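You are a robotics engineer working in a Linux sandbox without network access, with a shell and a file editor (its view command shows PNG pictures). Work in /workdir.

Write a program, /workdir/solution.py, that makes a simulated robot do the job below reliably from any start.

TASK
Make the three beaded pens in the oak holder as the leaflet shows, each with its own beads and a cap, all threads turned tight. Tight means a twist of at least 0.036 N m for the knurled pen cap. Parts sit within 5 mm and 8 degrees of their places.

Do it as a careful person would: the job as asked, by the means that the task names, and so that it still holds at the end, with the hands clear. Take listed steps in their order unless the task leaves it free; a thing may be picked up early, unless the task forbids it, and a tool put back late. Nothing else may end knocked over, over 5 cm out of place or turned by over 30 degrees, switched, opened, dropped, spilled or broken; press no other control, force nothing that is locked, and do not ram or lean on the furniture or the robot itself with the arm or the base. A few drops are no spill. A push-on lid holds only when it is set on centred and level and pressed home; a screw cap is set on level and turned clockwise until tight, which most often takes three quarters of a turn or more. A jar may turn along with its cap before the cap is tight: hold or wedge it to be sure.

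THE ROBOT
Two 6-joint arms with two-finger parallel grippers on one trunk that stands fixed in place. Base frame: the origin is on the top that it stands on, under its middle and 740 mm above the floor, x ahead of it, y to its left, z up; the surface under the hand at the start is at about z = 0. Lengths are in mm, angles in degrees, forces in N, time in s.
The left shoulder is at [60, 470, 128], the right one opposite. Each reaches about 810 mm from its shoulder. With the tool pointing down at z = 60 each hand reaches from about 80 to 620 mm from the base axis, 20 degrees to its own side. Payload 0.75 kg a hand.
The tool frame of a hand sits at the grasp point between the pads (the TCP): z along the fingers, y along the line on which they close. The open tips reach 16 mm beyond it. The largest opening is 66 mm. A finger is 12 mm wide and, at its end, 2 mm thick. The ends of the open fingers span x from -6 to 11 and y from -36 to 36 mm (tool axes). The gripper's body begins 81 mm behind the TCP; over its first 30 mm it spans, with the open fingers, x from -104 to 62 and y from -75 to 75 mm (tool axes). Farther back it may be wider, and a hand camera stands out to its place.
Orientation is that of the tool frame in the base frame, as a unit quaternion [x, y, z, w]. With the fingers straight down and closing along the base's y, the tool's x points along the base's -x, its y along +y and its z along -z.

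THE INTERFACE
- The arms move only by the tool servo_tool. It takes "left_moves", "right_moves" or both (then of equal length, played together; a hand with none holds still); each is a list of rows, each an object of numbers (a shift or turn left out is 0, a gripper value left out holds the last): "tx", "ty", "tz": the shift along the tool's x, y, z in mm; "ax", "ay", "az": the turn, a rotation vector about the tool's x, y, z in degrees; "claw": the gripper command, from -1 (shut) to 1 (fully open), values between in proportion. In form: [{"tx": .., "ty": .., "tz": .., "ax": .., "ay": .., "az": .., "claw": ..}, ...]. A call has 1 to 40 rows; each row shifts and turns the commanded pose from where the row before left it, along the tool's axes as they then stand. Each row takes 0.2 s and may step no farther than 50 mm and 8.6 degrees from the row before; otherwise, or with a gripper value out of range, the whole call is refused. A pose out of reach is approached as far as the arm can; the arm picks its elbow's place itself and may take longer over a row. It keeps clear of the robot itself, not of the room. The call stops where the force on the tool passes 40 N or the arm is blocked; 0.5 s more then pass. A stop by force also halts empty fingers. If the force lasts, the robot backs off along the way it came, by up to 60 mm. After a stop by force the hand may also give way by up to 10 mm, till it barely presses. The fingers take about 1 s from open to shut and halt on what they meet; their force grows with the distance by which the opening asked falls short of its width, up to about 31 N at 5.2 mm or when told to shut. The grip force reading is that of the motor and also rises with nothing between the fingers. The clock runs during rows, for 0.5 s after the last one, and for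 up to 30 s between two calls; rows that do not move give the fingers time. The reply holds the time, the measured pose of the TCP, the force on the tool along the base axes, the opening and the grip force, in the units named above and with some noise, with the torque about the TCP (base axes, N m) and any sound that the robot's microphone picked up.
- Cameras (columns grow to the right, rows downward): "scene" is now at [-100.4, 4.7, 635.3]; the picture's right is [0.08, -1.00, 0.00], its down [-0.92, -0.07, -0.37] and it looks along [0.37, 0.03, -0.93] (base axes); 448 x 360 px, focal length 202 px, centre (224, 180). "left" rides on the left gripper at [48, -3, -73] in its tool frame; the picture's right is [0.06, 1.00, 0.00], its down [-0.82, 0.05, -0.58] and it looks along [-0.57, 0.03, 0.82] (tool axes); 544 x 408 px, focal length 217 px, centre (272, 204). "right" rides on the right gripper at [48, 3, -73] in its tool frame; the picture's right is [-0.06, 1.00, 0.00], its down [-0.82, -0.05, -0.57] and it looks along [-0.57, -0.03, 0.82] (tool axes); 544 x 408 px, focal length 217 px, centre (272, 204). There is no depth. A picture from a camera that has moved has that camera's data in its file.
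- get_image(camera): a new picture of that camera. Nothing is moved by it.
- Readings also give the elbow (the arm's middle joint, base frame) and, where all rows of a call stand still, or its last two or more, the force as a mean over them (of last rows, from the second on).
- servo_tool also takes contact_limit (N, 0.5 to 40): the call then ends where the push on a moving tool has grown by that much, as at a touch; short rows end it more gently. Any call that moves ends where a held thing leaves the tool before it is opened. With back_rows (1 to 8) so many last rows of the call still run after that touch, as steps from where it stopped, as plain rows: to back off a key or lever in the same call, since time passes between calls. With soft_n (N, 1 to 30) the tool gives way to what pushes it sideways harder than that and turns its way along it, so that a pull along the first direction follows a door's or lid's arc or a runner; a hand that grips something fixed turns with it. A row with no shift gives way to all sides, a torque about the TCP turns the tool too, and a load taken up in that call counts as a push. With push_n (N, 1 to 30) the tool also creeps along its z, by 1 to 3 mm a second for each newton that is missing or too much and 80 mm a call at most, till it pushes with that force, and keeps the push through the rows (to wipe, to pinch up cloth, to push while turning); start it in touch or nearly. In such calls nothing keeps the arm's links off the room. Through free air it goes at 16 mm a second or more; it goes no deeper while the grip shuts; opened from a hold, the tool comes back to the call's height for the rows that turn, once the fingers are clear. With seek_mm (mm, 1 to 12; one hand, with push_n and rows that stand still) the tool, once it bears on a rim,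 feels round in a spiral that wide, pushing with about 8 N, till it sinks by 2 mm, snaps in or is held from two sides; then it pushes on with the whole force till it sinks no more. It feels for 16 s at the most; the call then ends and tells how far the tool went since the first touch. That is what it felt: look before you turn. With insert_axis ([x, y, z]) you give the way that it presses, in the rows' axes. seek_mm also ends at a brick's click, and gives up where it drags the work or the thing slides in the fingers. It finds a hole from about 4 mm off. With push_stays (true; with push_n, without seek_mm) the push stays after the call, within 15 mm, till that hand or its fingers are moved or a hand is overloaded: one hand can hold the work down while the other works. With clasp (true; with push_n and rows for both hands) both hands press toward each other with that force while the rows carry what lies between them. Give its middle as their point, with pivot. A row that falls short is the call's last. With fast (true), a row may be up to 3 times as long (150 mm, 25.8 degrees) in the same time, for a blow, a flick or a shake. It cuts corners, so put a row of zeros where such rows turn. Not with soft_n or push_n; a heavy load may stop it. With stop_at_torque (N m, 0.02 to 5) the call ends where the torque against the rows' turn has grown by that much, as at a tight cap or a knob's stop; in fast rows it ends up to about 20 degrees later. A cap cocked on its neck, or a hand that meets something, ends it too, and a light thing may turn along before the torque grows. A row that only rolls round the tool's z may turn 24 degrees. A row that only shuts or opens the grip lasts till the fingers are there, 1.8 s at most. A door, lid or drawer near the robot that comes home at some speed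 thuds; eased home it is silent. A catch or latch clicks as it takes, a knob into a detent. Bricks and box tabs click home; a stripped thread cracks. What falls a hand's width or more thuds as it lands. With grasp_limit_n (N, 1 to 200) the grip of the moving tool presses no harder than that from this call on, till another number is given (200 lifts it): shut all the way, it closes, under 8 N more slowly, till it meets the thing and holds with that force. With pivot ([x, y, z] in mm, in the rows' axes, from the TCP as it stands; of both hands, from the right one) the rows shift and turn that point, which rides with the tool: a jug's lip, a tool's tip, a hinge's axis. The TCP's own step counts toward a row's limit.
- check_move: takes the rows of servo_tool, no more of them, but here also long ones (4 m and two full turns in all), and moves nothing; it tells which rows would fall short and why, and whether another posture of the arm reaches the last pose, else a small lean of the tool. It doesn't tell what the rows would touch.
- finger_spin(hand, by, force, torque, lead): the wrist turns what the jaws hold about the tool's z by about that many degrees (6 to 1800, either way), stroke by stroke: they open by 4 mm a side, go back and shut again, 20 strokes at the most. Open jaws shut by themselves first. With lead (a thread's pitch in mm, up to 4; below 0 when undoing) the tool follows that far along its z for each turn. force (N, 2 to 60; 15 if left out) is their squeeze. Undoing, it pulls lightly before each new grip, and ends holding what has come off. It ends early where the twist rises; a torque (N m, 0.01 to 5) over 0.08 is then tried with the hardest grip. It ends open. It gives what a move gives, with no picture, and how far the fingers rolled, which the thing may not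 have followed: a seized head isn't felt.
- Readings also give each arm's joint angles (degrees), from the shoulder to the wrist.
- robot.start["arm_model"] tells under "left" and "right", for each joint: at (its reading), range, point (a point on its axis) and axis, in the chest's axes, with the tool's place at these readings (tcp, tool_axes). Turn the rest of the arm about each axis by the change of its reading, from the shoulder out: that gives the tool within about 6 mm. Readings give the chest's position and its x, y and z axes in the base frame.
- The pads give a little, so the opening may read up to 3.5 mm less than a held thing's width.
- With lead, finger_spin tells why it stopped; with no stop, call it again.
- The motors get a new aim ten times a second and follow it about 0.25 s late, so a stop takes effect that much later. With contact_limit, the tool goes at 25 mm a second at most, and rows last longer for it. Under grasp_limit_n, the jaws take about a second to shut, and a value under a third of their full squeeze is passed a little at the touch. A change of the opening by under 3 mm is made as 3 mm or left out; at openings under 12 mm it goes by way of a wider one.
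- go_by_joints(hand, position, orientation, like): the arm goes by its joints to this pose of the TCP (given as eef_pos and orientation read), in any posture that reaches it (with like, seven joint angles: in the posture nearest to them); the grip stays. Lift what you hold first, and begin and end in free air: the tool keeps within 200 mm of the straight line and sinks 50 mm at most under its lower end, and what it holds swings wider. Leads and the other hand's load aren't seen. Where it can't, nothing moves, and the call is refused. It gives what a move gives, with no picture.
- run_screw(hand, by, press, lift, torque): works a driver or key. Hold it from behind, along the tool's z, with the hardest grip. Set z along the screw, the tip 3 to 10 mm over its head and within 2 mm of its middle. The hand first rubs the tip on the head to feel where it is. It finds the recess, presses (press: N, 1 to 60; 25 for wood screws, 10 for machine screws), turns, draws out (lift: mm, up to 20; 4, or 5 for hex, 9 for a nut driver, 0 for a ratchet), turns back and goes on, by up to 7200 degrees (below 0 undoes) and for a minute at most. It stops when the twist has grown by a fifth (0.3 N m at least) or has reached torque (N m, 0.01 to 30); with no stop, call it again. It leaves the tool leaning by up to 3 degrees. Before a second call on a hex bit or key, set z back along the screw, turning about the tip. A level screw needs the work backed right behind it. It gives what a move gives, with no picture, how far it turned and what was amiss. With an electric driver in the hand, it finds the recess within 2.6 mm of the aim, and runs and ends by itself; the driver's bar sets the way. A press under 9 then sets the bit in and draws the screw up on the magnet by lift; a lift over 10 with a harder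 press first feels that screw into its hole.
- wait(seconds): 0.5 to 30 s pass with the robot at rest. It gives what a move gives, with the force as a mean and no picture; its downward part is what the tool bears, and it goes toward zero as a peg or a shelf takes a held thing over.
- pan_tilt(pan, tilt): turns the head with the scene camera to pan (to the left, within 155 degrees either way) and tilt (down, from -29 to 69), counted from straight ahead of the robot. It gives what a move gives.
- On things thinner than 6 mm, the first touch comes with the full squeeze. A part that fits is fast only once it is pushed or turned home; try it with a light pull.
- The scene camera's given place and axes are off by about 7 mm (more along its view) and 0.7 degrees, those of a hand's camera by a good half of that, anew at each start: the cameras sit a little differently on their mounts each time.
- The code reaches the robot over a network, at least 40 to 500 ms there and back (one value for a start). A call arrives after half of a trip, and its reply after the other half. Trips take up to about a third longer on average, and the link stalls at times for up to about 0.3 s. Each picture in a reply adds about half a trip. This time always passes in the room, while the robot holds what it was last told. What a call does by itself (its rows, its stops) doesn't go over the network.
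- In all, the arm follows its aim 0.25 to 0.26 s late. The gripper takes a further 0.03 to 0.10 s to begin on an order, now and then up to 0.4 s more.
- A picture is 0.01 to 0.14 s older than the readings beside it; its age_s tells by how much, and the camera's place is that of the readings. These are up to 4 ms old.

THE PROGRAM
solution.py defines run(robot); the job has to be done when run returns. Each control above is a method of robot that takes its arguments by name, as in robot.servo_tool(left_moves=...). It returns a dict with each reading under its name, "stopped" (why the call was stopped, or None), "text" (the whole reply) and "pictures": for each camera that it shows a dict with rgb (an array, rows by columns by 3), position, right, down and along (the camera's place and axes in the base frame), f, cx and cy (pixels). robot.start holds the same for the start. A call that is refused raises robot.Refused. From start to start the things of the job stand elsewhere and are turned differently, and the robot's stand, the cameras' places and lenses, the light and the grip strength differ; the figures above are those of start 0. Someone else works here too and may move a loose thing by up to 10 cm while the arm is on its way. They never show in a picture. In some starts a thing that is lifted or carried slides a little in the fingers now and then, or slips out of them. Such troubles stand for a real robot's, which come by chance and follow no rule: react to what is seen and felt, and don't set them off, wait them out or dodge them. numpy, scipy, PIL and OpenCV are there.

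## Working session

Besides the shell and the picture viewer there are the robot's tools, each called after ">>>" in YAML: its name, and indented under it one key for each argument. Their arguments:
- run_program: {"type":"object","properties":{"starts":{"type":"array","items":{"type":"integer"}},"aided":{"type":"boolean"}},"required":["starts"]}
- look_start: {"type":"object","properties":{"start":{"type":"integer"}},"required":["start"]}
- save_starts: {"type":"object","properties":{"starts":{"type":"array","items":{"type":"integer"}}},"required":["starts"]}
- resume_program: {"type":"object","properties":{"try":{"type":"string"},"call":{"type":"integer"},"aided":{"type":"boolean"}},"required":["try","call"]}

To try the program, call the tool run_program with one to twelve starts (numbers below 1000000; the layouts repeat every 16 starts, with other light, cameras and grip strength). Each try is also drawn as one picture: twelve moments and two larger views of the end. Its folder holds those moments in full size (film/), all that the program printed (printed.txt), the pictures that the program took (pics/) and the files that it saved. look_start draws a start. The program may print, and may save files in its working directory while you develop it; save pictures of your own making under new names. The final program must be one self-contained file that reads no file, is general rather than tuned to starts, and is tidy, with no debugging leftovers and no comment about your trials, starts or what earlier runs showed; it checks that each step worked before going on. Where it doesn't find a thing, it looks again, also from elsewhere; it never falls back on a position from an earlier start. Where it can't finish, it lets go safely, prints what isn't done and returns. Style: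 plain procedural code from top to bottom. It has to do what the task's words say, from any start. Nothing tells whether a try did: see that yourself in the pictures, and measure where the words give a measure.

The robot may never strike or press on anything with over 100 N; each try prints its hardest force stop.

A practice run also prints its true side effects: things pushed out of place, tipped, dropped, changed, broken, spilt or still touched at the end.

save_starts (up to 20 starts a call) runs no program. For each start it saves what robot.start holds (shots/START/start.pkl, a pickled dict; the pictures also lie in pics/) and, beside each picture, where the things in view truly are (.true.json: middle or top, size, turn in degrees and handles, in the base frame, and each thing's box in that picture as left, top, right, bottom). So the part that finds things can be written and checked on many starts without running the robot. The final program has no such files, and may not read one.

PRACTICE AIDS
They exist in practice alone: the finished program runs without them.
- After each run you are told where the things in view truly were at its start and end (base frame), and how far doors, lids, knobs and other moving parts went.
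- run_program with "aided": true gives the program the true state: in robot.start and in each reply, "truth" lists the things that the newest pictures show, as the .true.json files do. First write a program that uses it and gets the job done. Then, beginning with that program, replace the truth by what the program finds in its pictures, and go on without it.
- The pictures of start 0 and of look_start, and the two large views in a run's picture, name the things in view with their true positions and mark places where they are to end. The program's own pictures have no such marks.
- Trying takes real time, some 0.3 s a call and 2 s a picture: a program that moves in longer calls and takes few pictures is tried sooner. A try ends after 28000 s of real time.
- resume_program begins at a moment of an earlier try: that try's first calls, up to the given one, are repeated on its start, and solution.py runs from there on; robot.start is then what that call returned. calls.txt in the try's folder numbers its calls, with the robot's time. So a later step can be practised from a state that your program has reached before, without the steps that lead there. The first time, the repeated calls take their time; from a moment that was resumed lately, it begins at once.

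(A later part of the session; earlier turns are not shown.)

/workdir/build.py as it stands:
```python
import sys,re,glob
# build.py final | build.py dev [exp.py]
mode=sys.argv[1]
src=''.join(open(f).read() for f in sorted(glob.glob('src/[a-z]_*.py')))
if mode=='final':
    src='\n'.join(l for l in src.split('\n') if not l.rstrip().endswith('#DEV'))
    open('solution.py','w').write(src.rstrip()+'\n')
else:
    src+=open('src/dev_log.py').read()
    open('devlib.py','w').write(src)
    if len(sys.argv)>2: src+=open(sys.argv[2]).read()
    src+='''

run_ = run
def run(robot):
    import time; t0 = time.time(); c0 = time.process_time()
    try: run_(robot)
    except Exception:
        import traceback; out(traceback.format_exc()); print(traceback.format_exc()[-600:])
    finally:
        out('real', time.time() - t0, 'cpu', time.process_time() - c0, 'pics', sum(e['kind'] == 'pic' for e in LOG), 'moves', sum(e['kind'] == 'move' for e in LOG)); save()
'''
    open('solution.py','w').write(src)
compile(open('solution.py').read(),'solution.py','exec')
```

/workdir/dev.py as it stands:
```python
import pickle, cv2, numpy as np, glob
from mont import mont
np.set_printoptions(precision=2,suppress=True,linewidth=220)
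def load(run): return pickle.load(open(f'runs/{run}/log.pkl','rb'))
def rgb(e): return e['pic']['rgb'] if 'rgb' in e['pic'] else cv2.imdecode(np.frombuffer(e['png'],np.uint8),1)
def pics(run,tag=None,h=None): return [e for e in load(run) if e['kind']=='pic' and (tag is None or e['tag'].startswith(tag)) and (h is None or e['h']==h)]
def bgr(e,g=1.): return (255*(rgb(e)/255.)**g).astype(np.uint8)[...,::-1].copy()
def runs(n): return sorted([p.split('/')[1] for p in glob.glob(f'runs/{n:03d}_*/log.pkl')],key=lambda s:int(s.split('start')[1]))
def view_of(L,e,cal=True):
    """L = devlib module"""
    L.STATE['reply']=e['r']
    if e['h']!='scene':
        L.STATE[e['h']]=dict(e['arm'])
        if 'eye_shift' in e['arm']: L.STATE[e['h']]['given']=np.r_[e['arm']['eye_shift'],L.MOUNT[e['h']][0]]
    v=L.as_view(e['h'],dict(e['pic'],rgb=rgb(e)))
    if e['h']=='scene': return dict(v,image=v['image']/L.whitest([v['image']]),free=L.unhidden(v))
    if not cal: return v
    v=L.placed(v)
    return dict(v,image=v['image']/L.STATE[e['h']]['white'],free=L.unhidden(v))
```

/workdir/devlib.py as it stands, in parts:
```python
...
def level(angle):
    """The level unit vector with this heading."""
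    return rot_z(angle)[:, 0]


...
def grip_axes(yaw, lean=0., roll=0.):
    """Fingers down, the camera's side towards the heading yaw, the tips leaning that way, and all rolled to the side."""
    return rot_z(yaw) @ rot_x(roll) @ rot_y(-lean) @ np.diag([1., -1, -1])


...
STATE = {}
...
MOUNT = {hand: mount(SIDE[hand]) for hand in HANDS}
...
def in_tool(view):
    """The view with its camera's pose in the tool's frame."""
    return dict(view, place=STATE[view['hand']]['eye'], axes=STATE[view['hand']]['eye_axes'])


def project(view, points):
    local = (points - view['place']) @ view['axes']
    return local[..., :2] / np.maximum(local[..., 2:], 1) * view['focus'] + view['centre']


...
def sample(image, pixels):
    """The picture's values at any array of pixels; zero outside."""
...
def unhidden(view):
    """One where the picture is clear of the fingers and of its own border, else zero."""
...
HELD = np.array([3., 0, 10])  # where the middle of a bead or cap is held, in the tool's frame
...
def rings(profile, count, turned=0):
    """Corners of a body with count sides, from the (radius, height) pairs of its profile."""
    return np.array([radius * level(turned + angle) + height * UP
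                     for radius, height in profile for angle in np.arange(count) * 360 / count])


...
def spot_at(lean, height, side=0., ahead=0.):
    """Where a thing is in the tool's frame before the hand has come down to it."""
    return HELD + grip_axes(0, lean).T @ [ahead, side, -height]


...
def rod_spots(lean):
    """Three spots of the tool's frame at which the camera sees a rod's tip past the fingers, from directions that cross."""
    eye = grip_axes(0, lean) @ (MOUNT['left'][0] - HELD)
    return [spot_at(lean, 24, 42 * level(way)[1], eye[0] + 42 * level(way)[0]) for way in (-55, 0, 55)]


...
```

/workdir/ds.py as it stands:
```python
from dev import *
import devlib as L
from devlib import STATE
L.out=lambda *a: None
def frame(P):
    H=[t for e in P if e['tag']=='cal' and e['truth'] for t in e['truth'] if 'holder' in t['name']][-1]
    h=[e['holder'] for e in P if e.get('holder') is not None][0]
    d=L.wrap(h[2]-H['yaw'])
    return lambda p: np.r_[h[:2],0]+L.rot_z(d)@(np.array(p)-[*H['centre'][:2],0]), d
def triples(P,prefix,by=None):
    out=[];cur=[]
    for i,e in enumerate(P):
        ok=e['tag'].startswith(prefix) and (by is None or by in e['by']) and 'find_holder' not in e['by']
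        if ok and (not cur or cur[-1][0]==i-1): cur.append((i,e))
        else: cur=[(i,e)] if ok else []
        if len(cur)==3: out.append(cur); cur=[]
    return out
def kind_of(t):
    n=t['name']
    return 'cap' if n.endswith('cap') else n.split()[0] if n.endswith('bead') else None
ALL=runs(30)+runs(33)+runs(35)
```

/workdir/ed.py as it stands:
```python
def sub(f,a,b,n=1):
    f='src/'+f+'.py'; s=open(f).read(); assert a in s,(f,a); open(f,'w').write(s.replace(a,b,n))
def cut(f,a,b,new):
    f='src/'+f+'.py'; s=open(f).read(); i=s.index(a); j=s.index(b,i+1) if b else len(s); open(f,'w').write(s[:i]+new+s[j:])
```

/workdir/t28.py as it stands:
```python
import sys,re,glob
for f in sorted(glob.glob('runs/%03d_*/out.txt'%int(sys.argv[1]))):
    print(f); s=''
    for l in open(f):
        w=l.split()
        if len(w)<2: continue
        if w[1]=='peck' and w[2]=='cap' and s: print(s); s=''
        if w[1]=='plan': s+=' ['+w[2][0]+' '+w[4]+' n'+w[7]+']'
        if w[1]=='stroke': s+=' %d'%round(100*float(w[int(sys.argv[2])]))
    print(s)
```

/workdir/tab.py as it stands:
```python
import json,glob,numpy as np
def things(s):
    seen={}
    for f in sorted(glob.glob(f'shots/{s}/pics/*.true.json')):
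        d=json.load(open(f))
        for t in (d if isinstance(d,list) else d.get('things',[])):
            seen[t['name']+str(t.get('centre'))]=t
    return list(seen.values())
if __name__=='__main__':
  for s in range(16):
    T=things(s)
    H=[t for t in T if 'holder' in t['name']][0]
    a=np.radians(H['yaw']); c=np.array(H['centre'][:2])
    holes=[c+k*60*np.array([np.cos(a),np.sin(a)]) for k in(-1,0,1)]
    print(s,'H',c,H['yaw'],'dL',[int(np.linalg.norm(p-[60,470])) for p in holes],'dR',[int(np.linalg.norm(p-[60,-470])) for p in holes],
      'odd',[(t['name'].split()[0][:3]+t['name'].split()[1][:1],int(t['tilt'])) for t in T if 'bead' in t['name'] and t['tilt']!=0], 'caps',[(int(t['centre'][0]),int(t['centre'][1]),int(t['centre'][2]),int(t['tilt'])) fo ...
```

```bash
cd /workdir && python - <<'E'
from ed import sub
sub('g_pens', """    eye = grip_axes(0, lean) @ (MOUNT['left'][0] - HELD)
    return [spot_at(lean, 24, 42 * level(way)[1], eye[0] + 42 * level(way)[0]) for way in (-55, 0, 55)]""",
"""    eye = grip_axes(0, lean) @ (MOUNT['left'][0] - HELD)
    ahead = max(eye[0], -eye[0] / 2)  # from behind the fingers, the camera has to look farther out to see the beads too
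    return [spot_at(lean, 24, 42 * level(way)[1], ahead + 42 * level(way)[0]) for way in (-55, 0, 55)]""")
E
python build.py dev exp.py; cat > t71.py <<'E'
from ds import *
for dz in (-15,0,15):
  hand='right'
  STATE[hand]=dict(eye=L.MOUNT[hand][0]+dz*L.MOUNT[hand][1][:,2],eye_axes=L.MOUNT[hand][1])
  v=dict(image=np.zeros((408,544,3),np.float32),hand=hand,opening=15.5,focus=217.,centre=np.array([271.5,203.5]))
  free=L.unhidden(v); vt=L.in_tool(v)
  for lean in (12,20,29,36,42):
    up=L.grip_axes(0,lean).T@L.UP; R=L.grip_axes(0,lean)
    row=[]
    for spot in L.rod_spots(lean):
        ring=L.rings([(7,0)],24)@R
        row.append((L.sample(free,L.project(vt,spot+ring*.3)).mean().round(2),L.sample(free,L.project(vt,spot-45*up+ring)).mean().round(2),L.project(vt,spot).round().astype(int).tolist()))
    print(dz,lean,[(float(a),round(float(b),2),c) for a,b,c in row])
E
python t71.py
```

```text
-15 12 [(1.0, 1.0, [333, 68]), (1.0, 1.0, [263, 30]), (1.0, 1.0, [200, 77])]
-15 20 [(1.0, 1.0, [330, 104]), (1.0, 1.0, [266, 73]), (1.0, 1.0, [208, 112])]
-15 29 [(1.0, 1.0, [328, 136]), (1.0, 1.0, [269, 109]), (1.0, 1.0, [213, 143])]
-15 36 [(1.0, 1.0, [326, 133]), (1.0, 1.0, [269, 107]), (1.0, 1.0, [215, 140])]
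-15 42 [(1.0, 1.0, [325, 131]), (1.0, 1.0, [269, 108]), (1.0, 1.0, [216, 138])]
0 12 [(1.0, 1.0, [343, 47]), (0.4000000059604645, 1.0, [262, 1]), (1.0, 1.0, [189, 58])]
0 20 [(1.0, 1.0, [338, 90]), (1.0, 1.0, [265, 53]), (1.0, 1.0, [199, 99])]
0 29 [(1.0, 1.0, [335, 127]), (1.0, 1.0, [268, 96]), (1.0, 1.0, [206, 135])]
0 36 [(1.0, 1.0, [333, 124]), (1.0, 1.0, [268, 95]), (1.0, 1.0, [208, 132])]
0 42 [(1.0, 1.0, [332, 123]), (1.0, 1.0, [269, 97]), (1.0, 1.0, [210, 130])]
15 12 [(1.0, 1.0, [357, 17]), (0.0, 0.73, [260, -40]), (1.0, 1.0, [174, 31])]
15 20 [(1.0, 1.0, [349, 72]), (1.0, 1.0, [264, 28]), (1.0, 1.0, [188, 83])]
15 29 [(1.0, 1.0, [345, 116]), (1.0, 1.0, [268, 80]), (1.0, 1.0, [196, 125])]
15 36 [(1.0, 1.0, [342, 112]), (1.0, 1.0, [268, 80]), (1.0, 1.0, [198, 121])]
15 42 [(1.0, 0.87, [340, 111]), (1.0, 1.0, [268, 82]), (1.0, 0.69, [201, 120])]
```

```bash
cd /workdir && grep -n "DEV" src/g_pens.py | cut -c1-220; grep -h -E "^ *[0-9.]+ pen " runs/042_start26/out.txt | head -3; cat runs/03[3567]_*/out.txt runs/042_*/out.txt | grep -E "TROUBLE" | sed -E 's/^ *[0-9.]+ //; s/\[.*//; s/row [0-9]+//' | sort | uniq -c | sort -rn | head -30
```

```text
40:    out('   rod terms', scores[:, best] / len(views))  #DEV
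53:        tag('pen ' + colour)  #DEV
57:        out('look at pen', colour, tip - near, score, barrel_shows(views, colour, centre[None] - 22 * UP), err(name, centre))  #DEV
77:    tag('over ' + colour)  #DEV
79:    look(hand)  #DEV
86:        out('insert', pose(hand)[0] - true_pose(hand, goal)[0])  #DEV
100:    tag('pen in ' + colour)  #DEV
102:    out('PEN IN', colour, _ - socket(colour), score)  #DEV
 189.8 pen pink
 189.8 pen teal
 189.8 pen purple
     43 TROUBLE in examine the left hand has no way to 
     13 TROUBLE in close_pen the left hand does not get to its place
      8 TROUBLE in close_pen the right hand does not get to its place
      7 TROUBLE in put_on the right hand has no way to 
      7 TROUBLE in put_on no red part was found
      7 TROUBLE in put_on no orange part was found
      7 TROUBLE in close_pen the cap part does not go onto the rod
      6 TROUBLE in choose the right hand has no way to 
      5 TROUBLE in put_on the white part does not go onto the rod
      5 TROUBLE in put_on the right hand does not hold a faceted part
      5 TROUBLE in examine the right hand has no way to 
      4 TROUBLE in put_on no purple part was found
      4 TROUBLE in close_pen the right arm was stopped: stopped in  (right hand): the held thing left the tool; the commanded pose is now the measured one
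      3 TROUBLE in take_upright the left arm was stopped: out of reach
      3 TROUBLE in put_on the purple part does not go onto the rod
      3 TROUBLE in put_on no blue part was found
      3 TROUBLE in close_pen the right hand has no proper hold of its part
      3 TROUBLE in close_pen the left arm was stopped: stopped in  (left hand): the held thing left the tool; the commanded pose is now the measured one
      2 TROUBLE in take_upright the right arm was stopped: out of reach
      2 TROUBLE in put_on the right arm was stopped: out of reach
      2 TROUBLE in put_on the left hand has no way to 
      2 TROUBLE in put_on the black part does not go onto the rod
      2 TROUBLE in put_on no white part was found
      2 TROUBLE in put_on no green part was found
      2 TROUBLE in put_on no black part was found
      2 TROUBLE in close_pen the left hand does not hold a cap part
      2 TROUBLE in close_pen no cap part was found
      1 TROUBLE in take_upright the right hand has no proper hold of its part
      1 TROUBLE in put_back the left hand does not get to its place
      1 TROUBLE in insert_pen the purple pen does not go into its hole
```

```bash
cd /workdir && cat runs/03[567]_*/out.txt runs/042_*/out.txt | grep "look at pen" | sed -E 's/.*\] ([0-9.]+) \[([0-9. ]+)\].*/\1 \2/' | sort -n | awk 'NR<=8{print} {n++} END{print n}'; cat runs/03[567]_*/out.txt runs/042_*/out.txt | grep "PEN IN" | awk '{print $NF}' | sort -n | head -5; python t28.py 42 -1 | cut -c1-220 | head -40; grep -h " cap \[" runs/042_*/out.txt | sed -E 's/.*cap \[[^]]*\] ([0-9.]+) ([0-9.]+) .*/\1 \2/' | awk '{printf "%.2f ", $1+3*$2}' | tr ' ' '\n' | sort -n | tr '\n' ' '
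```

```text
1.15 0.79
1.26 0.81
1.36 0.91
1.37 0.91
1.37 0.91
1.4 0.91
1.4 0.91
1.42 0.91
126
1.25
1.42
1.44
1.48
1.55
runs/042_start21/out.txt
 [r 0.0 n11] 10 6 10 7 10 12 11 13 9 14 23 14 23
 [r 0.0 n11] 9 7 10 13 12 13 9 9 12 12 17 23 23
 [r 0.0 n11] 12 7 12 8 10 10 13 9 13 13 19 12 [r 0.0 n11] 23
runs/042_start26/out.txt
 [l 0.0 n11] 12 12 13 9 13 10 14 14 15 13 21 25 23
 [l 0.0 n11] 13 15 13 15 14 12 16 14 18 16 21 19 22
 [l 0.0 n11] 16 14 12 15 11 12 13 10 9 10 20 24 20
runs/042_start37/out.txt
 [r 0.0 n11] 6 6 13 12 14 14 13 12 12 9 17 17 17 19 11 19
 [r 0.0 n11] 11 11 13 12 12 10 10 10 10 12 13 19 20
 [r 0.0 n11] 13 11 10 8 12 13 6 9 10 9 8 19 11 15 17 20
runs/042_start42/out.txt
 [l 0.0 n11] 10 13 13 15 14 16 13 13 12 13 23 28 24
 [l 0.0 n11] 11 15 15 11 12 17 16 14 13 14 23 24 24
 [l 0.0 n11] 14 18 15 14 15 13 17 12 11 15 26 26 18
runs/042_start53/out.txt
 [r 0.0 n11] 12 10 8 11 10 14 11 9 8 11 17 25 21
 [r 0.0 n11] 18 14 11 11 8 9 9 11 15 12 21 25 20
 [r -29.0 n10] 12 9 8 6 7 12 11 6 12 5 6 14 12 20 21
runs/042_start58/out.txt
 [l 0.0 n11] 16 10 11 17 10 14 11 15 9 15 22 28 23
 [l 0.0 n11] 14 16 16 12 15 14 11 14 16 12 21 24 21
 [l 0.0 n11] 12 11 13 11 17 15 14 13 12 12 23 24 22
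0.96 1.20 1.43 1.52 1.55 1.73 1.87 1.89 1.96 2.07 2.08 2.24 2.33 2.39 2.43 2.49 2.82 2.84 3.61 3.71 3.72 3.74 3.75 3.76 3.78 3.79 3.79 3.79 3.79 3.80 3.81 3.81 3.81 3.81 3.82 3.82 3.83 3.83 3.83 3.85 3.85 3.86 3.86 3.86 3.86 3.87 3.87 3.87 3.87 3.88 3.88 3.88 3.89 3.90 3.91 3.91 3.91 3.92 3.92 3.92 3.93 3.94 3.95 3.95 3.95 4.00 4.00 4.01 4.01 4.02 4.04 4.04 4.04 4.04 4.09 855.00 855.90 862.70 923.50 992.00 1035.30 1181.00 1203.20 1283.50 1330.60 1338.70 1445.80 1528.20 1535.20 1536.50 1544.10 1639.70 1647.00 1653.40 1659.80 1671.50 1694.40 1701.10 1708.80 1807.40 1813.80 1822.10 2807.60 3173.80 3577.00 
```

```bash
cd /workdir; python build.py dev exp.py; timeout 500 python mock.py 10 2>&1 | tail -2
```

```text
All three pens are beaded, and their caps are tight.
10 time 1548 {'pink': 3, 'teal': 3, 'purple': 3}
```

>>> run_program:
  starts: [26,106,107,111,100,102,105,109,96,98,103,110]
  aided: true

```text
start 26: the program ran to its end; ended at 2254 s after 1089 calls; force stops 0; side effects: none; picture: runs/043_start26/film.png
truly, at the start (base frame, mm): oak pen holder middle [258.0, 94.0, 23.0], turned -139.0 degrees; pink pen blank middle [374.0, 295.0, 82.0], turned -90.0 degrees; purple round bead middle [295.0, -207.0, 16.0], turned -90.0 degrees; white cube bead middle [420.0, -192.0, 16.0], turned 130.0 degrees; orange faceted bead middle [169.0, -219.0, 16.0], turned 136.0 degrees; teal pen blank middle [375.0, 415.0, 82.0], turned -90.0 degrees; yellow cube bead middle [267.0, -267.0, 16.0], turned 103.0 degrees; red faceted bead middle [79.0, -264.0, 8.0], turned -159.0 degrees; black round bead middle [270.0, -113.0, 16.0], turned 163.0 degrees; purple pen blank middle [375.0, 355.0, 82.0], turned -90.0 degrees; green faceted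 bead middle [187.0, -123.0, 16.0], turned 106.0 degrees; pink round bead middle [358.0, -300.0, 8.0], turned -138.0 degrees; blue cube bead middle [401.0, -146.0, 16.0], turned 29.0 degrees; knurled pen cap middle [215.0, 435.0, 16.0], turned -147.0 degrees; brown round bead middle [295.0, -152.0, 16.0], turned -90.0 degrees; brown round bead middle [365.0, -207.0, 16.0], turned -90.0 degrees
truly, at the end (base frame, mm): oak pen holder middle [258.0, 93.0, 23.0], turned -139.0 degrees; pink pen blank middle [304.0, 133.0, 74.0], turned -41.0 degrees; purple round bead middle [304.0, 133.0, 98.0], turned 73.0 degrees; white cube bead middle [304.0, 133.0, 114.0], turned -153.0 degrees; orange faceted bead middle [304.0, 133.0, 130.0], turned 76.0 degrees; teal pen blank middle [257.0, 93.0, 74.0], turned 168.0 degrees; yellow cube bead middle [257.0, 92.0, 98.0], turned -61.0 degrees; purple pen blank middle [214.0, 53.0, 74.0], turned -140.0 degrees; green faceted bead middle [214.0, 53.0, 98.0], turned -99.0 degrees; pink round bead middle [214.0, 53.0, 114.0], turned -128.0 degrees; blue cube bead middle [214.0, 53.0, 130.0], turned 177.0 degrees; knurled pen cap middle [215.0, 53.0, 146.0], turned 10.0 degrees; knurled pen cap middle [304.0, 133.0, 146.0], turned -111.0 degrees; pen blank board middle [314.0, 355.0, 23.0], turned -90.0 degrees; yellow tie-dyed t-shirt middle [256.0, 621.0, 34.0], its own corners (two of the hem, then the upper outer ends) [[335.0, 629.0, 2.0], [264.0, 618.0, 1.0], [207.0, 719.0, 1.0], [310.0, 545.0, 1.0]], the middle of its top edge [168.0, 645.0, 8.0], 20% lying open; brown round bead middle [364.0, -208.0, 16.0], turned -90.0 degrees
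the green part is no longer there
no green part was found
All three pens are beaded, and their caps are tight.

start 106: the program ran to its end; ended at 2351 s after 1151 calls; force stops 0; side effects: none; picture: runs/043_start106/film.png
truly, at the start (base frame, mm): oak pen holder middle [258.0, 94.0, 23.0], turned -139.0 degrees; pink pen blank middle [374.0, 295.0, 82.0], turned -90.0 degrees; purple round bead middle [295.0, -207.0, 16.0], turned -90.0 degrees; white cube bead middle [420.0, -192.0, 16.0], turned 130.0 degrees; orange faceted bead middle [169.0, -219.0, 16.0], turned 136.0 degrees; teal pen blank middle [375.0, 415.0, 82.0], turned -90.0 degrees; yellow cube bead middle [267.0, -267.0, 16.0], turned 103.0 degrees; red faceted bead middle [79.0, -264.0, 8.0], turned -159.0 degrees; black round bead middle [270.0, -113.0, 16.0], turned 163.0 degrees; purple pen blank middle [375.0, 355.0, 82.0], turned -90.0 degrees; green faceted bead middle [187.0, -123.0, 16.0], turned 106.0 degrees; pink round bead middle [358.0, -300.0, 8.0], turned -138.0 degrees; blue cube bead middle [401.0, -146.0, 16.0], turned 29.0 degrees; pen blank board middle [315.0, 355.0, 23.0], turned -90.0 degrees; brown round bead middle [295.0, -152.0, 16.0], turned -90.0 degrees; bead board middle [295.0, -180.0, 7.0], turned -90.0 degrees
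truly, at the end (base frame, mm): oak pen holder middle [260.0, 93.0, 23.0], turned -138.0 degrees; pink pen blank middle [303.0, 132.0, 74.0], turned -117.0 degrees; purple round bead middle [303.0, 132.0, 98.0], turned 141.0 degrees; white cube bead middle [303.0, 132.0, 114.0], turned 176.0 degrees; orange faceted bead middle [302.0, 131.0, 130.0], turned 173.0 degrees; teal pen blank middle [260.0, 93.0, 74.0], turned 20.0 degrees; yellow cube bead middle [260.0, 93.0, 98.0], turned 154.0 degrees; red faceted bead middle [260.0, 93.0, 114.0], turned -137.0 degrees; black round bead middle [260.0, 93.0, 130.0], turned 170.0 degrees; purple pen blank middle [215.0, 53.0, 74.0], turned 76.0 degrees; green faceted bead middle [215.0, 54.0, 98.0], turned -85.0 degrees; pink round bead middle [216.0, 53.0, 114.0], turned 82.0 degrees; blue cube bead middle [215.0, 54.0, 130.0], turned 49.0 degrees; knurled pen cap middle [302.0, 131.0, 146.0], turned -120.0 degrees; knurled pen cap middle [215.0, 53.0, 146.0], turned -101.0 degrees; pen blank board middle [314.0, 356.0, 23.0], turned -90.0 degrees
no cap part was found
All three pens are beaded, and their caps are tight.

start 107: the program ran to its end; ended at 2332 s after 1080 calls; force stops 0; side effects: none; picture: runs/043_start107/film.png
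truly, at the start (base frame, mm): oak pen holder middle [300.0, 75.0, 23.0], turned -58.0 degrees; pink pen blank middle [405.0, 270.0, 82.0], turned -90.0 degrees; purple round bead middle [470.0, -203.0, 16.0], turned 73.0 degrees; white cube bead middle [442.0, -138.0, 16.0], turned 52.0 degrees; teal pen blank middle [405.0, 390.0, 82.0], turned -90.0 degrees; yellow cube bead middle [432.0, -61.0, 8.0], turned -86.0 degrees; black round bead middle [305.0, -98.0, 16.0], turned 1.0 degrees; purple pen blank middle [405.0, 330.0, 82.0], turned -90.0 degrees; green faceted bead middle [244.0, -260.0, 16.0], turned -155.0 degrees; pink round bead middle [328.0, -316.0, 8.0], turned 127.0 degrees; blue cube bead middle [458.0, -267.0, 16.0], turned -55.0 degrees; knurled pen cap middle [284.0, 266.0, 16.0], turned -121.0 degrees; knurled pen cap middle [238.0, 301.0, 16.0], turned 92.0 degrees; brown round bead middle [345.0, -152.0, 16.0], turned -90.0 degrees; bead board middle [345.0, -180.0, 7.0], turned -90.0 degrees; brown round bead middle [275.0, -207.0, 16.0], turned -90.0 degrees
truly, at the end (base frame, mm): oak pen holder middle [302.0, 76.0, 23.0], turned -58.0 degrees; pink pen blank middle [269.0, 126.0, 74.0], turned 65.0 degrees; purple round bead middle [269.0, 125.0, 98.0], turned 8.0 degrees; white cube bead middle [268.0, 125.0, 114.0], turned 6.0 degrees; orange faceted bead middle [268.0, 125.0, 130.0], turned -146.0 degrees; black round bead middle [302.0, 76.0, 130.0], turned -111.0 degrees; purple pen blank middle [334.0, 24.0, 74.0], turned 37.0 degrees; green faceted bead middle [334.0, 23.0, 98.0], turned -111.0 degrees; pink round bead middle [333.0, 22.0, 114.0], turned -38.0 degrees; blue cube bead middle [333.0, 22.0, 130.0], turned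 -124.0 degrees; knurled pen cap middle [302.0, 76.0, 146.0], turned -70.0 degrees; knurled pen cap middle [334.0, 22.0, 146.0], turned 152.0 degrees; pen blank board middle [345.0, 330.0, 23.0], turned -90.0 degrees; yellow tie-dyed t-shirt middle [306.0, 621.0, 34.0], its own corners (two of the hem, then the upper outer ends) [[386.0, 629.0, 2.0], [314.0, 618.0, 1.0], [257.0, 719.0, 1.0], [361.0, 545.0, 1.0]], the middle of its top edge [218.0, 645.0, 8.0], 20% lying open; brown round bead middle [274.0, -208.0, 16.0], turned -90.0 degrees; brown round bead middle [414.0, -209.0, 16.0], turned -90.0 degrees
All three pens are beaded, and their caps are tight.

start 111: the program ran to its end; ended at 2311 s after 1152 calls; force stops 0; side effects: none; picture: runs/043_start111/film.png
truly, at the start (base frame, mm): oak pen holder middle [403.0, 31.0, 23.0], turned -10.0 degrees; pink pen blank middle [405.0, 270.0, 82.0], turned -90.0 degrees; purple round bead middle [310.0, -225.0, 16.0], turned -57.0 degrees; white cube bead middle [470.0, -187.0, 16.0], turned -129.0 degrees; teal pen blank middle [405.0, 390.0, 82.0], turned -90.0 degrees; red faceted bead middle [159.0, -328.0, 8.0], turned -36.0 degrees; black round bead middle [506.0, -93.0, 8.0], turned 80.0 degrees; purple pen blank middle [405.0, 330.0, 82.0], turned -90.0 degrees; green faceted bead middle [274.0, -323.0, 8.0], turned -35.0 degrees; pink round bead middle [258.0, -76.0, 16.0], turned 179.0 degrees; blue cube bead middle [307.0, -83.0, 16.0], turned -109.0 degrees; knurled pen cap middle [230.0, 375.0, 16.0], turned -52.0 degrees; knurled pen cap middle [259.0, 423.0, 16.0], turned 116.0 degrees; brown round bead middle [345.0, -152.0, 16.0], turned -90.0 degrees; bead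 board middle [345.0, -180.0, 7.0], turned -90.0 degrees; brown round bead middle [275.0, -207.0, 16.0], turned -90.0 degrees
truly, at the end (base frame, mm): oak pen holder middle [403.0, 32.0, 23.0], turned -10.0 degrees; yellow cube bead middle [404.0, 32.0, 98.0], turned -98.0 degrees; red faceted bead middle [404.0, 32.0, 114.0], turned 140.0 degrees; black round bead middle [404.0, 32.0, 130.0], turned 156.0 degrees; green faceted bead middle [463.0, 21.0, 98.0], turned 43.0 degrees; pink round bead middle [463.0, 22.0, 114.0], turned 37.0 degrees; blue cube bead middle [463.0, 22.0, 130.0], turned -76.0 degrees; knurled pen cap middle [463.0, 21.0, 146.0], turned 48.0 degrees; knurled pen cap middle [404.0, 32.0, 146.0], turned -131.0 degrees; pen blank board middle [345.0, 330.0, 23.0], turned -90.0 degrees; yellow tie-dyed t-shirt middle [306.0, 621.0, 34.0], its own corners (two of the hem, then the upper outer ends) [[386.0, 629.0, 2.0], [314.0, 618.0, 1.0], [257.0, 719.0, 1.0], [361.0, 545.0, 1.0]], the middle of its top edge [218.0, 645.0, 8.0], 20% lying open; brown round bead middle [275.0, -208.0, 16.0], turned -90.0 degrees; brown round bead middle [415.0, -208.0, 16.0], turned -90.0 degrees; bead board middle [345.0, -180.0, 7.0], turned -90.0 degrees; brown round bead middle [345.0, -153.0, 16.0], turned -90.0 degrees
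no yellow part was found
All three pens are beaded, and their caps are tight.

start 100: the program ran to its end; ended at 2312 s after 1252 calls; force stops 0; side effects: none; picture: runs/043_start100/film.png
truly, at the start (base frame, mm): oak pen holder middle [380.0, 20.0, 23.0], turned 155.0 degrees; pink pen blank middle [422.0, 208.0, 82.0], turned -88.0 degrees; purple round bead middle [407.0, -222.0, 16.0], turned -78.0 degrees; orange faceted bead middle [233.0, -278.0, 16.0], turned 1.0 degrees; teal pen blank middle [418.0, 328.0, 82.0], turned -88.0 degrees; yellow cube bead middle [456.0, -174.0, 16.0], turned -64.0 degrees; black round bead middle [505.0, -141.0, 8.0], turned 76.0 degrees; purple pen blank middle [420.0, 268.0, 82.0], turned -88.0 degrees; pink round bead middle [315.0, -314.0, 16.0], turned 46.0 degrees; knurled pen cap middle [255.0, 305.0, 16.0], turned 176.0 degrees; brown round bead middle [345.0, -203.0, 16.0], turned -90.0 degrees; bead board middle [345.0, -230.0, 7.0], turned -90.0 degrees; brown round bead middle [275.0, -258.0, 16.0], turned -90.0 degrees; pen blank board middle [360.0, 265.0, 23.0], turned -88.0 degrees; beaded pen leaflet middle [618.0, 4.0, 133.0], turned -89.0 degrees
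truly, at the end (base frame, mm): oak pen holder middle [380.0, 19.0, 23.0], turned 155.0 degrees; pink pen blank middle [434.0, -5.0, 74.0], turned 123.0 degrees; purple round bead middle [434.0, -4.0, 98.0], turned -76.0 degrees; white cube bead middle [434.0, -4.0, 114.0], turned 152.0 degrees; orange faceted bead middle [433.0, -4.0, 130.0], turned -124.0 degrees; teal pen blank middle [380.0, 19.0, 74.0], turned 13.0 degrees; yellow cube bead middle [380.0, 18.0, 98.0], turned -105.0 degrees; red faceted bead middle [380.0, 18.0, 114.0], turned 103.0 degrees; black round bead middle [380.0, 18.0, 130.0], turned 61.0 degrees; purple pen blank middle [326.0, 44.0, 74.0], turned -149.0 degrees; green faceted bead middle [326.0, 43.0, 98.0], turned -100.0 degrees; pink round bead middle [326.0, 43.0, 114.0], turned -168.0 degrees; blue cube bead middle [325.0, 43.0, 130.0], turned -171.0 degrees; knurled pen cap middle [325.0, 42.0, 146.0], turned 18.0 degrees; knurled pen cap middle [379.0, 18.0, 146.0], turned -22.0 degrees; yellow tie-dyed t-shirt middle [306.0, 571.0, 34.0], its own corners (two of the hem, then the upper outer ends) [[386.0, 579.0, 2.0], [314.0, 568.0, 1.0], [257.0, 669.0, 1.0], [361.0, 495.0, 1.0]], the middle of its top edge [218.0, 595.0, 8.0], 20% lying open
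no pink part was found
All three pens are beaded, and their caps are tight.

start 102: the program ran to its end; ended at 2207 s after 1102 calls; force stops 0; side effects: none; picture: runs/043_start102/film.png
truly, at the start (base frame, mm): oak pen holder middle [370.0, -7.0, 23.0], turned 61.0 degrees; pink pen blank middle [405.0, 170.0, 82.0], turned -90.0 degrees; purple round bead middle [431.0, -232.0, 16.0], turned -55.0 degrees; white cube bead middle [302.0, -212.0, 16.0], turned 147.0 degrees; teal pen blank middle [405.0, 290.0, 82.0], turned -90.0 degrees; red faceted bead middle [194.0, -384.0, 9.0], turned -85.0 degrees; black round bead middle [464.0, -270.0, 16.0], turned 28.0 degrees; purple pen blank middle [405.0, 230.0, 82.0], turned -90.0 degrees; blue cube bead middle [385.0, -150.0, 8.0], turned -34.0 degrees; knurled pen cap middle [246.0, 306.0, 16.0], turned 118.0 degrees; knurled pen cap middle [211.0, 348.0, 8.0], turned 74.0 degrees; brown round bead middle [345.0, -252.0, 16.0], turned -90.0 degrees; pen blank board middle [345.0, 230.0, 23.0], turned -90.0 degrees; bead board middle [345.0, -280.0, 7.0], turned -90.0 degrees; brown round bead middle [275.0, -307.0, 16.0], turned -90.0 degrees; brown round bead middle [415.0, -307.0, 16.0], turned -90.0 degrees
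truly, at the end (base frame, mm): oak pen holder middle [372.0, -8.0, 23.0], turned 62.0 degrees; pink pen blank middle [343.0, -60.0, 74.0], turned -166.0 degrees; teal pen blank middle [372.0, -9.0, 74.0], turned -49.0 degrees; yellow cube bead middle [371.0, -9.0, 98.0], turned -37.0 degrees; red faceted bead middle [371.0, -9.0, 114.0], turned -9.0 degrees; black round bead middle [371.0, -9.0, 130.0], turned -1.0 degrees; purple pen blank middle [400.0, 45.0, 74.0], turned -146.0 degrees; green faceted bead middle [400.0, 45.0, 98.0], turned 123.0 degrees; pink round bead middle [400.0, 45.0, 114.0], turned -170.0 degrees; blue cube bead middle [400.0, 45.0, 130.0], turned 85.0 degrees; knurled pen cap middle [400.0, 44.0, 146.0], turned -14.0 degrees; knurled pen cap middle [372.0, -9.0, 146.0], turned -94.0 degrees; yellow tie-dyed t-shirt middle [306.0, 521.0, 34.0], its own corners (two of the hem, then the upper outer ends) [[385.0, 529.0, 2.0], [314.0, 518.0, 1.0], [257.0, 619.0, 1.0], [360.0, 445.0, 1.0]], the middle of its top edge [218.0, 545.0, 8.0], 20% lying open; brown round bead middle [274.0, -307.0, 16.0], turned -90.0 degrees; brown round bead middle [414.0, -308.0, 16.0], turned -90.0 degrees; bead board middle [344.0, -280.0, 7.0], turned -90.0 degrees
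the right hand has no way to [ 193. -382.    9.]
the right hand has no way to [ 193. -382.    9.]
All three pens are beaded, and their caps are tight.

start 105: the program ran to its end; ended at 2524 s after 1355 calls; force stops 0; side effects: none; picture: runs/043_start105/film.png
truly, at the start (base frame, mm): oak pen holder middle [283.0, -85.0, 23.0], turned 26.0 degrees; pink pen blank middle [405.0, 120.0, 82.0], turned -90.0 degrees; purple round bead middle [343.0, -436.0, 16.0], turned -73.0 degrees; white cube bead middle [379.0, -392.0, 16.0], turned 64.0 degrees; teal pen blank middle [405.0, 240.0, 82.0], turned -90.0 degrees; yellow cube bead middle [312.0, -294.0, 16.0], turned 175.0 degrees; black round bead middle [469.0, -425.0, 16.0], turned 80.0 degrees; purple pen blank middle [405.0, 180.0, 82.0], turned -90.0 degrees; pink round bead middle [471.0, -233.0, 16.0], turned -32.0 degrees; blue cube bead middle [499.0, -368.0, 8.0], turned -101.0 degrees; yellow tie-dyed t-shirt middle [306.0, 471.0, 34.0], its own corners (two of the hem, then the upper outer ends) [[385.0, 479.0, 2.0], [314.0, 468.0, 1.0], [257.0, 569.0, 1.0], [360.0, 395.0, 1.0]], the middle of its top edge [218.0, 495.0, 8.0], 20% lying open; brown round bead middle [415.0, -357.0, 16.0], turned -90.0 degrees; brown round bead middle [345.0, -302.0, 16.0], turned -90.0 degrees; bead board middle [345.0, -330.0, 7.0], turned -90.0 degrees; pen blank board middle [345.0, 180.0, 23.0], turned -90.0 degrees; beaded pen leaflet middle [613.0, -29.0, 133.0], turned -89.0 degrees
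truly, at the end (base frame, mm): oak pen holder middle [282.0, -84.0, 23.0], turned 27.0 degrees; pink pen blank middle [229.0, -112.0, 74.0], turned 85.0 degrees; purple round bead middle [229.0, -112.0, 98.0], turned 8.0 degrees; white cube bead middle [229.0, -112.0, 114.0], turned 105.0 degrees; orange faceted bead middle [229.0, -112.0, 130.0], turned 103.0 degrees; teal pen blank middle [282.0, -84.0, 74.0], turned -132.0 degrees; yellow cube bead middle [282.0, -84.0, 98.0], turned 111.0 degrees; red faceted bead middle [282.0, -84.0, 114.0], turned 179.0 degrees; black round bead middle [282.0, -84.0, 130.0], turned 97.0 degrees; purple pen blank middle [336.0, -57.0, 74.0], turned 26.0 degrees; green faceted bead middle [335.0, -57.0, 98.0], turned -162.0 degrees; pink round bead middle [335.0, -56.0, 114.0], turned -161.0 degrees; blue cube bead middle [336.0, -56.0, 130.0], turned -125.0 degrees; knurled pen cap middle [229.0, -112.0, 146.0], turned -129.0 degrees; knurled pen cap middle [336.0, -57.0, 146.0], turned 133.0 degrees; knurled pen cap middle [282.0, -84.0, 146.0], turned -168.0 degrees
no green part was found
the right arm was stopped: out of reach
the orange part does not go onto the rod
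All three pens are beaded, and their caps are tight.

start 109: the program ran to its end; ended at 2385 s after 1132 calls; force stops 0; side effects: none; picture: runs/043_start109/film.png
truly, at the start (base frame, mm): oak pen holder middle [383.0, 60.0, 23.0], turned -36.0 degrees; pink pen blank middle [405.0, 220.0, 82.0], turned -90.0 degrees; purple round bead middle [448.0, -83.0, 9.0], turned 18.0 degrees; white cube bead middle [497.0, -330.0, 8.0], turned -65.0 degrees; orange faceted bead middle [177.0, -347.0, 8.0], turned -53.0 degrees; teal pen blank middle [405.0, 340.0, 82.0], turned -90.0 degrees; yellow cube bead middle [338.0, -107.0, 8.0], turned -7.0 degrees; red faceted bead middle [178.0, -307.0, 8.0], turned -166.0 degrees; black round bead middle [364.0, -262.0, 16.0], turned -118.0 degrees; purple pen blank middle [405.0, 280.0, 82.0], turned -90.0 degrees; green faceted bead middle [235.0, -360.0, 8.0], turned -153.0 degrees; pink round bead middle [397.0, -375.0, 8.0], turned -81.0 degrees; blue cube bead middle [461.0, -275.0, 16.0], turned 140.0 degrees; knurled pen cap middle [220.0, 204.0, 16.0], turned 123.0 degrees; knurled pen cap middle [250.0, 290.0, 16.0], turned -71.0 degrees; brown round bead middle [345.0, -203.0, 16.0], turned -90.0 degrees
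truly, at the end (base frame, mm): oak pen holder middle [383.0, 62.0, 23.0], turned -36.0 degrees; pink pen blank middle [335.0, 97.0, 74.0], turned -57.0 degrees; purple round bead middle [335.0, 97.0, 98.0], turned -106.0 degrees; white cube bead middle [335.0, 96.0, 114.0], turned -115.0 degrees; yellow cube bead middle [383.0, 61.0, 98.0], turned 130.0 degrees; black round bead middle [383.0, 61.0, 130.0], turned -134.0 degrees; green faceted bead middle [432.0, 25.0, 98.0], turned -112.0 degrees; pink round bead middle [432.0, 25.0, 114.0], turned -121.0 degrees; blue cube bead middle [433.0, 25.0, 130.0], turned -109.0 degrees; knurled pen cap middle [383.0, 61.0, 146.0], turned 83.0 degrees; knurled pen cap middle [432.0, 25.0, 146.0], turned -30.0 degrees; yellow tie-dyed t-shirt middle [306.0, 571.0, 34.0], its own corners (two of the hem, then the upper outer ends) [[386.0, 579.0, 2.0], [314.0, 568.0, 1.0], [257.0, 669.0, 1.0], [361.0, 495.0, 1.0]], the middle of its top edge [218.0, 595.0, 8.0], 20% lying open; pen blank board middle [345.0, 280.0, 23.0], turned -90.0 degrees; brown round bead middle [275.0, -258.0, 16.0], turned -90.0 degrees; brown round bead middle [415.0, -258.0, 16.0], turned -90.0 degrees; bead board middle [345.0, -230.0, 7.0], turned -90.0 degrees
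All three pens are beaded, and their caps are tight.

start 96: the program ran to its end; ended at 1783 s after 987 calls; force stops 0; side effects: none; picture: runs/043_start96/film.png
truly, at the start (base frame, mm): oak pen holder middle [284.0, -17.0, 23.0], turned -175.0 degrees; pink pen blank middle [363.0, 225.0, 82.0], turned -94.0 degrees; purple round bead middle [323.0, -270.0, 16.0], turned 143.0 degrees; white cube bead middle [396.0, -215.0, 16.0], turned -116.0 degrees; orange faceted bead middle [182.0, -293.0, 16.0], turned 152.0 degrees; teal pen blank middle [370.0, 345.0, 82.0], turned -94.0 degrees; yellow cube bead middle [422.0, -310.0, 16.0], turned -155.0 degrees; black round bead middle [377.0, -176.0, 16.0], turned -142.0 degrees; purple pen blank middle [367.0, 285.0, 82.0], turned -94.0 degrees; pink round bead middle [258.0, -182.0, 16.0], turned 67.0 degrees; blue cube bead middle [264.0, -127.0, 16.0], turned 49.0 degrees; knurled pen cap middle [228.0, 398.0, 16.0], turned -172.0 degrees; knurled pen cap middle [223.0, 330.0, 16.0], turned 172.0 degrees; brown round bead middle [305.0, -196.0, 16.0], turned -90.0 degrees; bead board middle [305.0, -224.0, 7.0], turned -90.0 degrees; brown round bead middle [375.0, -252.0, 16.0], turned -90.0 degrees
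truly, at the end (base frame, mm): oak pen holder middle [285.0, -18.0, 23.0], turned -175.0 degrees; pink pen blank middle [345.0, -11.0, 74.0], turned -8.0 degrees; purple round bead middle [345.0, -11.0, 98.0], turned -47.0 degrees; white cube bead middle [345.0, -10.0, 114.0], turned 177.0 degrees; orange faceted bead middle [345.0, -10.0, 130.0], turned -115.0 degrees; teal pen blank middle [285.0, -17.0, 74.0], turned -90.0 degrees; yellow cube bead middle [285.0, -16.0, 98.0], turned -108.0 degrees; red faceted bead middle [285.0, -16.0, 114.0], turned 30.0 degrees; black round bead middle [285.0, -15.0, 130.0], turned 108.0 degrees; purple pen blank middle [225.0, -23.0, 74.0], turned 161.0 degrees; green faceted bead middle [225.0, -23.0, 98.0], turned 10.0 degrees; pink round bead middle [225.0, -23.0, 114.0], turned -143.0 degrees; blue cube bead middle [225.0, -23.0, 130.0], turned -115.0 degrees; knurled pen cap middle [285.0, -15.0, 146.0], turned -155.0 degrees; knurled pen cap middle [225.0, -23.0, 146.0], turned 9.0 degrees; yellow tie-dyed t-shirt middle [256.0, 571.0, 34.0], its own corners (two of the hem, then the upper outer ends) [[336.0, 579.0, 2.0], [264.0, 568.0, 1.0], [207.0, 669.0, 1.0], [311.0, 495.0, 1.0]], the middle of its top edge [168.0, 595.0, 8.0], 20% lying open
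All three pens are beaded, and their caps are tight.

start 98: the program ran to its end; ended at 2087 s after 1141 calls; force stops 0; side effects: none; picture: runs/043_start98/film.png
truly, at the start (base frame, mm): oak pen holder middle [271.0, -31.0, 23.0], turned 178.0 degrees; pink pen blank middle [417.0, 193.0, 82.0], turned -88.0 degrees; purple round bead middle [343.0, -153.0, 8.0], turned 42.0 degrees; white cube bead middle [454.0, -275.0, 16.0], turned -60.0 degrees; orange faceted bead middle [253.0, -262.0, 16.0], turned 1.0 degrees; teal pen blank middle [413.0, 313.0, 82.0], turned -88.0 degrees; yellow cube bead middle [206.0, -182.0, 8.0], turned 177.0 degrees; red faceted bead middle [159.0, -359.0, 8.0], turned 107.0 degrees; black round bead middle [449.0, -180.0, 16.0], turned -155.0 degrees; purple pen blank middle [415.0, 253.0, 82.0], turned -88.0 degrees; green faceted bead middle [219.0, -235.0, 16.0], turned -164.0 degrees; pink round bead middle [321.0, -328.0, 16.0], turned -54.0 degrees; blue cube bead middle [392.0, -224.0, 16.0], turned -48.0 degrees; knurled pen cap middle [254.0, 242.0, 16.0], turned 16.0 degrees; knurled pen cap middle [258.0, 178.0, 16.0], turned -34.0 degrees; brown round bead middle [345.0, -252.0, 16.0], turned -90.0 degrees
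truly, at the end (base frame, mm): oak pen holder middle [273.0, -33.0, 23.0], turned 178.0 degrees; purple round bead middle [334.0, -35.0, 98.0], turned -2.0 degrees; white cube bead middle [334.0, -35.0, 114.0], turned 57.0 degrees; orange faceted bead middle [334.0, -35.0, 130.0], turned -85.0 degrees; purple pen blank middle [212.0, -32.0, 74.0], turned 150.0 degrees; green faceted bead middle [212.0, -32.0, 98.0], turned -156.0 degrees; pink round bead middle [212.0, -32.0, 114.0], turned -174.0 degrees; blue cube bead middle [212.0, -32.0, 130.0], turned -141.0 degrees; knurled pen cap middle [211.0, -32.0, 146.0], turned -17.0 degrees; knurled pen cap middle [333.0, -35.0, 146.0], turned -21.0 degrees; yellow tie-dyed t-shirt middle [306.0, 521.0, 34.0], its own corners (two of the hem, then the upper outer ends) [[385.0, 529.0, 2.0], [314.0, 518.0, 1.0], [257.0, 619.0, 1.0], [360.0, 445.0, 1.0]], the middle of its top edge [218.0, 545.0, 8.0], 20% lying open; brown round bead middle [278.0, -314.0, 16.0], turned -89.0 degrees; brown round bead middle [417.0, -311.0, 16.0], turned -89.0 degrees; bead board middle [347.0, -285.0, 7.0], turned -89.0 degrees; brown round bead middle [346.0, -257.0, 16.0], turned -89.0 degrees; pen blank board middle [355.0, 251.0, 23.0], turned -88.0 degrees
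the blue part is no longer there
no blue part was found
the right arm was stopped: stopped in row 21 (right hand): the held thing left the tool; the commanded pose is now the measured one
All three pens are beaded, and their caps are tight.

start 103: the program ran to its end; ended at 2288 s after 1120 calls; force stops 0; side effects: none; picture: runs/043_start103/film.png
truly, at the start (base frame, mm): oak pen holder middle [314.0, -65.0, 23.0], turned -160.0 degrees; pink pen blank middle [426.0, 136.0, 82.0], turned -92.0 degrees; purple round bead middle [437.0, -156.0, 8.0], turned -58.0 degrees; white cube bead middle [387.0, -188.0, 16.0], turned -24.0 degrees; teal pen blank middle [430.0, 256.0, 82.0], turned -92.0 degrees; yellow cube bead middle [495.0, -361.0, 8.0], turned 74.0 degrees; red faceted bead middle [192.0, -367.0, 9.0], turned -92.0 degrees; black round bead middle [469.0, -266.0, 16.0], turned -173.0 degrees; purple pen blank middle [428.0, 196.0, 82.0], turned -92.0 degrees; green faceted bead middle [268.0, -433.0, 8.0], turned -63.0 degrees; blue cube bead middle [311.0, -236.0, 16.0], turned 174.0 degrees; knurled pen cap middle [241.0, 156.0, 16.0], turned -106.0 degrees; knurled pen cap middle [282.0, 164.0, 16.0], turned -141.0 degrees; knurled pen cap middle [241.0, 281.0, 16.0], turned 69.0 degrees; pen blank board middle [368.0, 198.0, 23.0], turned -92.0 degrees; brown round bead middle [345.0, -253.0, 16.0], turned -90.0 degrees
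truly, at the end (base frame, mm): oak pen holder middle [313.0, -66.0, 23.0], turned -160.0 degrees; pink pen blank middle [369.0, -44.0, 74.0], turned 171.0 degrees; purple round bead middle [370.0, -44.0, 98.0], turned -122.0 degrees; white cube bead middle [370.0, -44.0, 114.0], turned 100.0 degrees; orange faceted bead middle [370.0, -44.0, 130.0], turned -77.0 degrees; teal pen blank middle [314.0, -67.0, 74.0], turned -38.0 degrees; yellow cube bead middle [314.0, -67.0, 98.0], turned 97.0 degrees; red faceted bead middle [314.0, -68.0, 114.0], turned -137.0 degrees; black round bead middle [314.0, -68.0, 130.0], turned -72.0 degrees; purple pen blank middle [257.0, -87.0, 74.0], turned -144.0 degrees; green faceted bead middle [258.0, -87.0, 98.0], turned 123.0 degrees; pink round bead middle [258.0, -87.0, 114.0], turned -46.0 degrees; blue cube bead middle [258.0, -87.0, 130.0], turned 76.0 degrees; knurled pen cap middle [315.0, -68.0, 146.0], turned 142.0 degrees; knurled pen cap middle [369.0, -44.0, 146.0], turned -105.0 degrees; knurled pen cap middle [258.0, -87.0, 146.0], turned -35.0 degrees
All three pens are beaded, and their caps are tight.

start 110: the program ran to its end; ended at 2079 s after 1077 calls; force stops 0; side effects: none; picture: runs/043_start110/film.png
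truly, at the start (base frame, mm): oak pen holder middle [261.0, 51.0, 23.0], turned -45.0 degrees; pink pen blank middle [416.0, 243.0, 82.0], turned -86.0 degrees; white cube bead middle [442.0, -193.0, 16.0], turned -126.0 degrees; orange faceted bead middle [275.0, -147.0, 16.0], turned -90.0 degrees; teal pen blank middle [407.0, 362.0, 82.0], turned -86.0 degrees; yellow cube bead middle [218.0, -127.0, 16.0], turned -97.0 degrees; red faceted bead middle [151.0, -290.0, 8.0], turned -80.0 degrees; black round bead middle [376.0, -151.0, 16.0], turned 44.0 degrees; purple pen blank middle [411.0, 302.0, 82.0], turned -86.0 degrees; green faceted bead middle [169.0, -337.0, 8.0], turned 35.0 degrees; pink round bead middle [368.0, -286.0, 16.0], turned 60.0 degrees; blue cube bead middle [307.0, -245.0, 16.0], turned 26.0 degrees; knurled pen cap middle [231.0, 204.0, 16.0], turned 35.0 degrees; knurled pen cap middle [279.0, 384.0, 16.0], turned -169.0 degrees; pen blank board middle [351.0, 298.0, 23.0], turned -86.0 degrees; brown round bead middle [345.0, -202.0, 16.0], turned -90.0 degrees
truly, at the end (base frame, mm): oak pen holder middle [261.0, 50.0, 23.0], turned -46.0 degrees; pink pen blank middle [219.0, 93.0, 74.0], turned 127.0 degrees; purple round bead middle [219.0, 93.0, 98.0], turned 151.0 degrees; white cube bead middle [219.0, 93.0, 114.0], turned -167.0 degrees; orange faceted bead middle [219.0, 93.0, 130.0], turned 102.0 degrees; teal pen blank middle [261.0, 50.0, 74.0], turned 111.0 degrees; yellow cube bead middle [261.0, 50.0, 98.0], turned 51.0 degrees; red faceted bead middle [261.0, 50.0, 114.0], turned -104.0 degrees; black round bead middle [261.0, 50.0, 130.0], turned -40.0 degrees; purple pen blank middle [303.0, 8.0, 74.0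], turned -108.0 degrees; green faceted bead middle [303.0, 8.0, 98.0], turned -89.0 degrees; pink round bead middle [304.0, 8.0, 114.0], turned -156.0 degrees; blue cube bead middle [304.0, 9.0, 130.0], turned -133.0 degrees; knurled pen cap middle [219.0, 93.0, 146.0], turned 39.0 degrees; knurled pen cap middle [303.0, 9.0, 146.0], turned -149.0 degrees; knurled pen cap middle [261.0, 50.0, 146.0], turned -173.0 degrees
no red part was found
All three pens are beaded, and their caps are tight.
```

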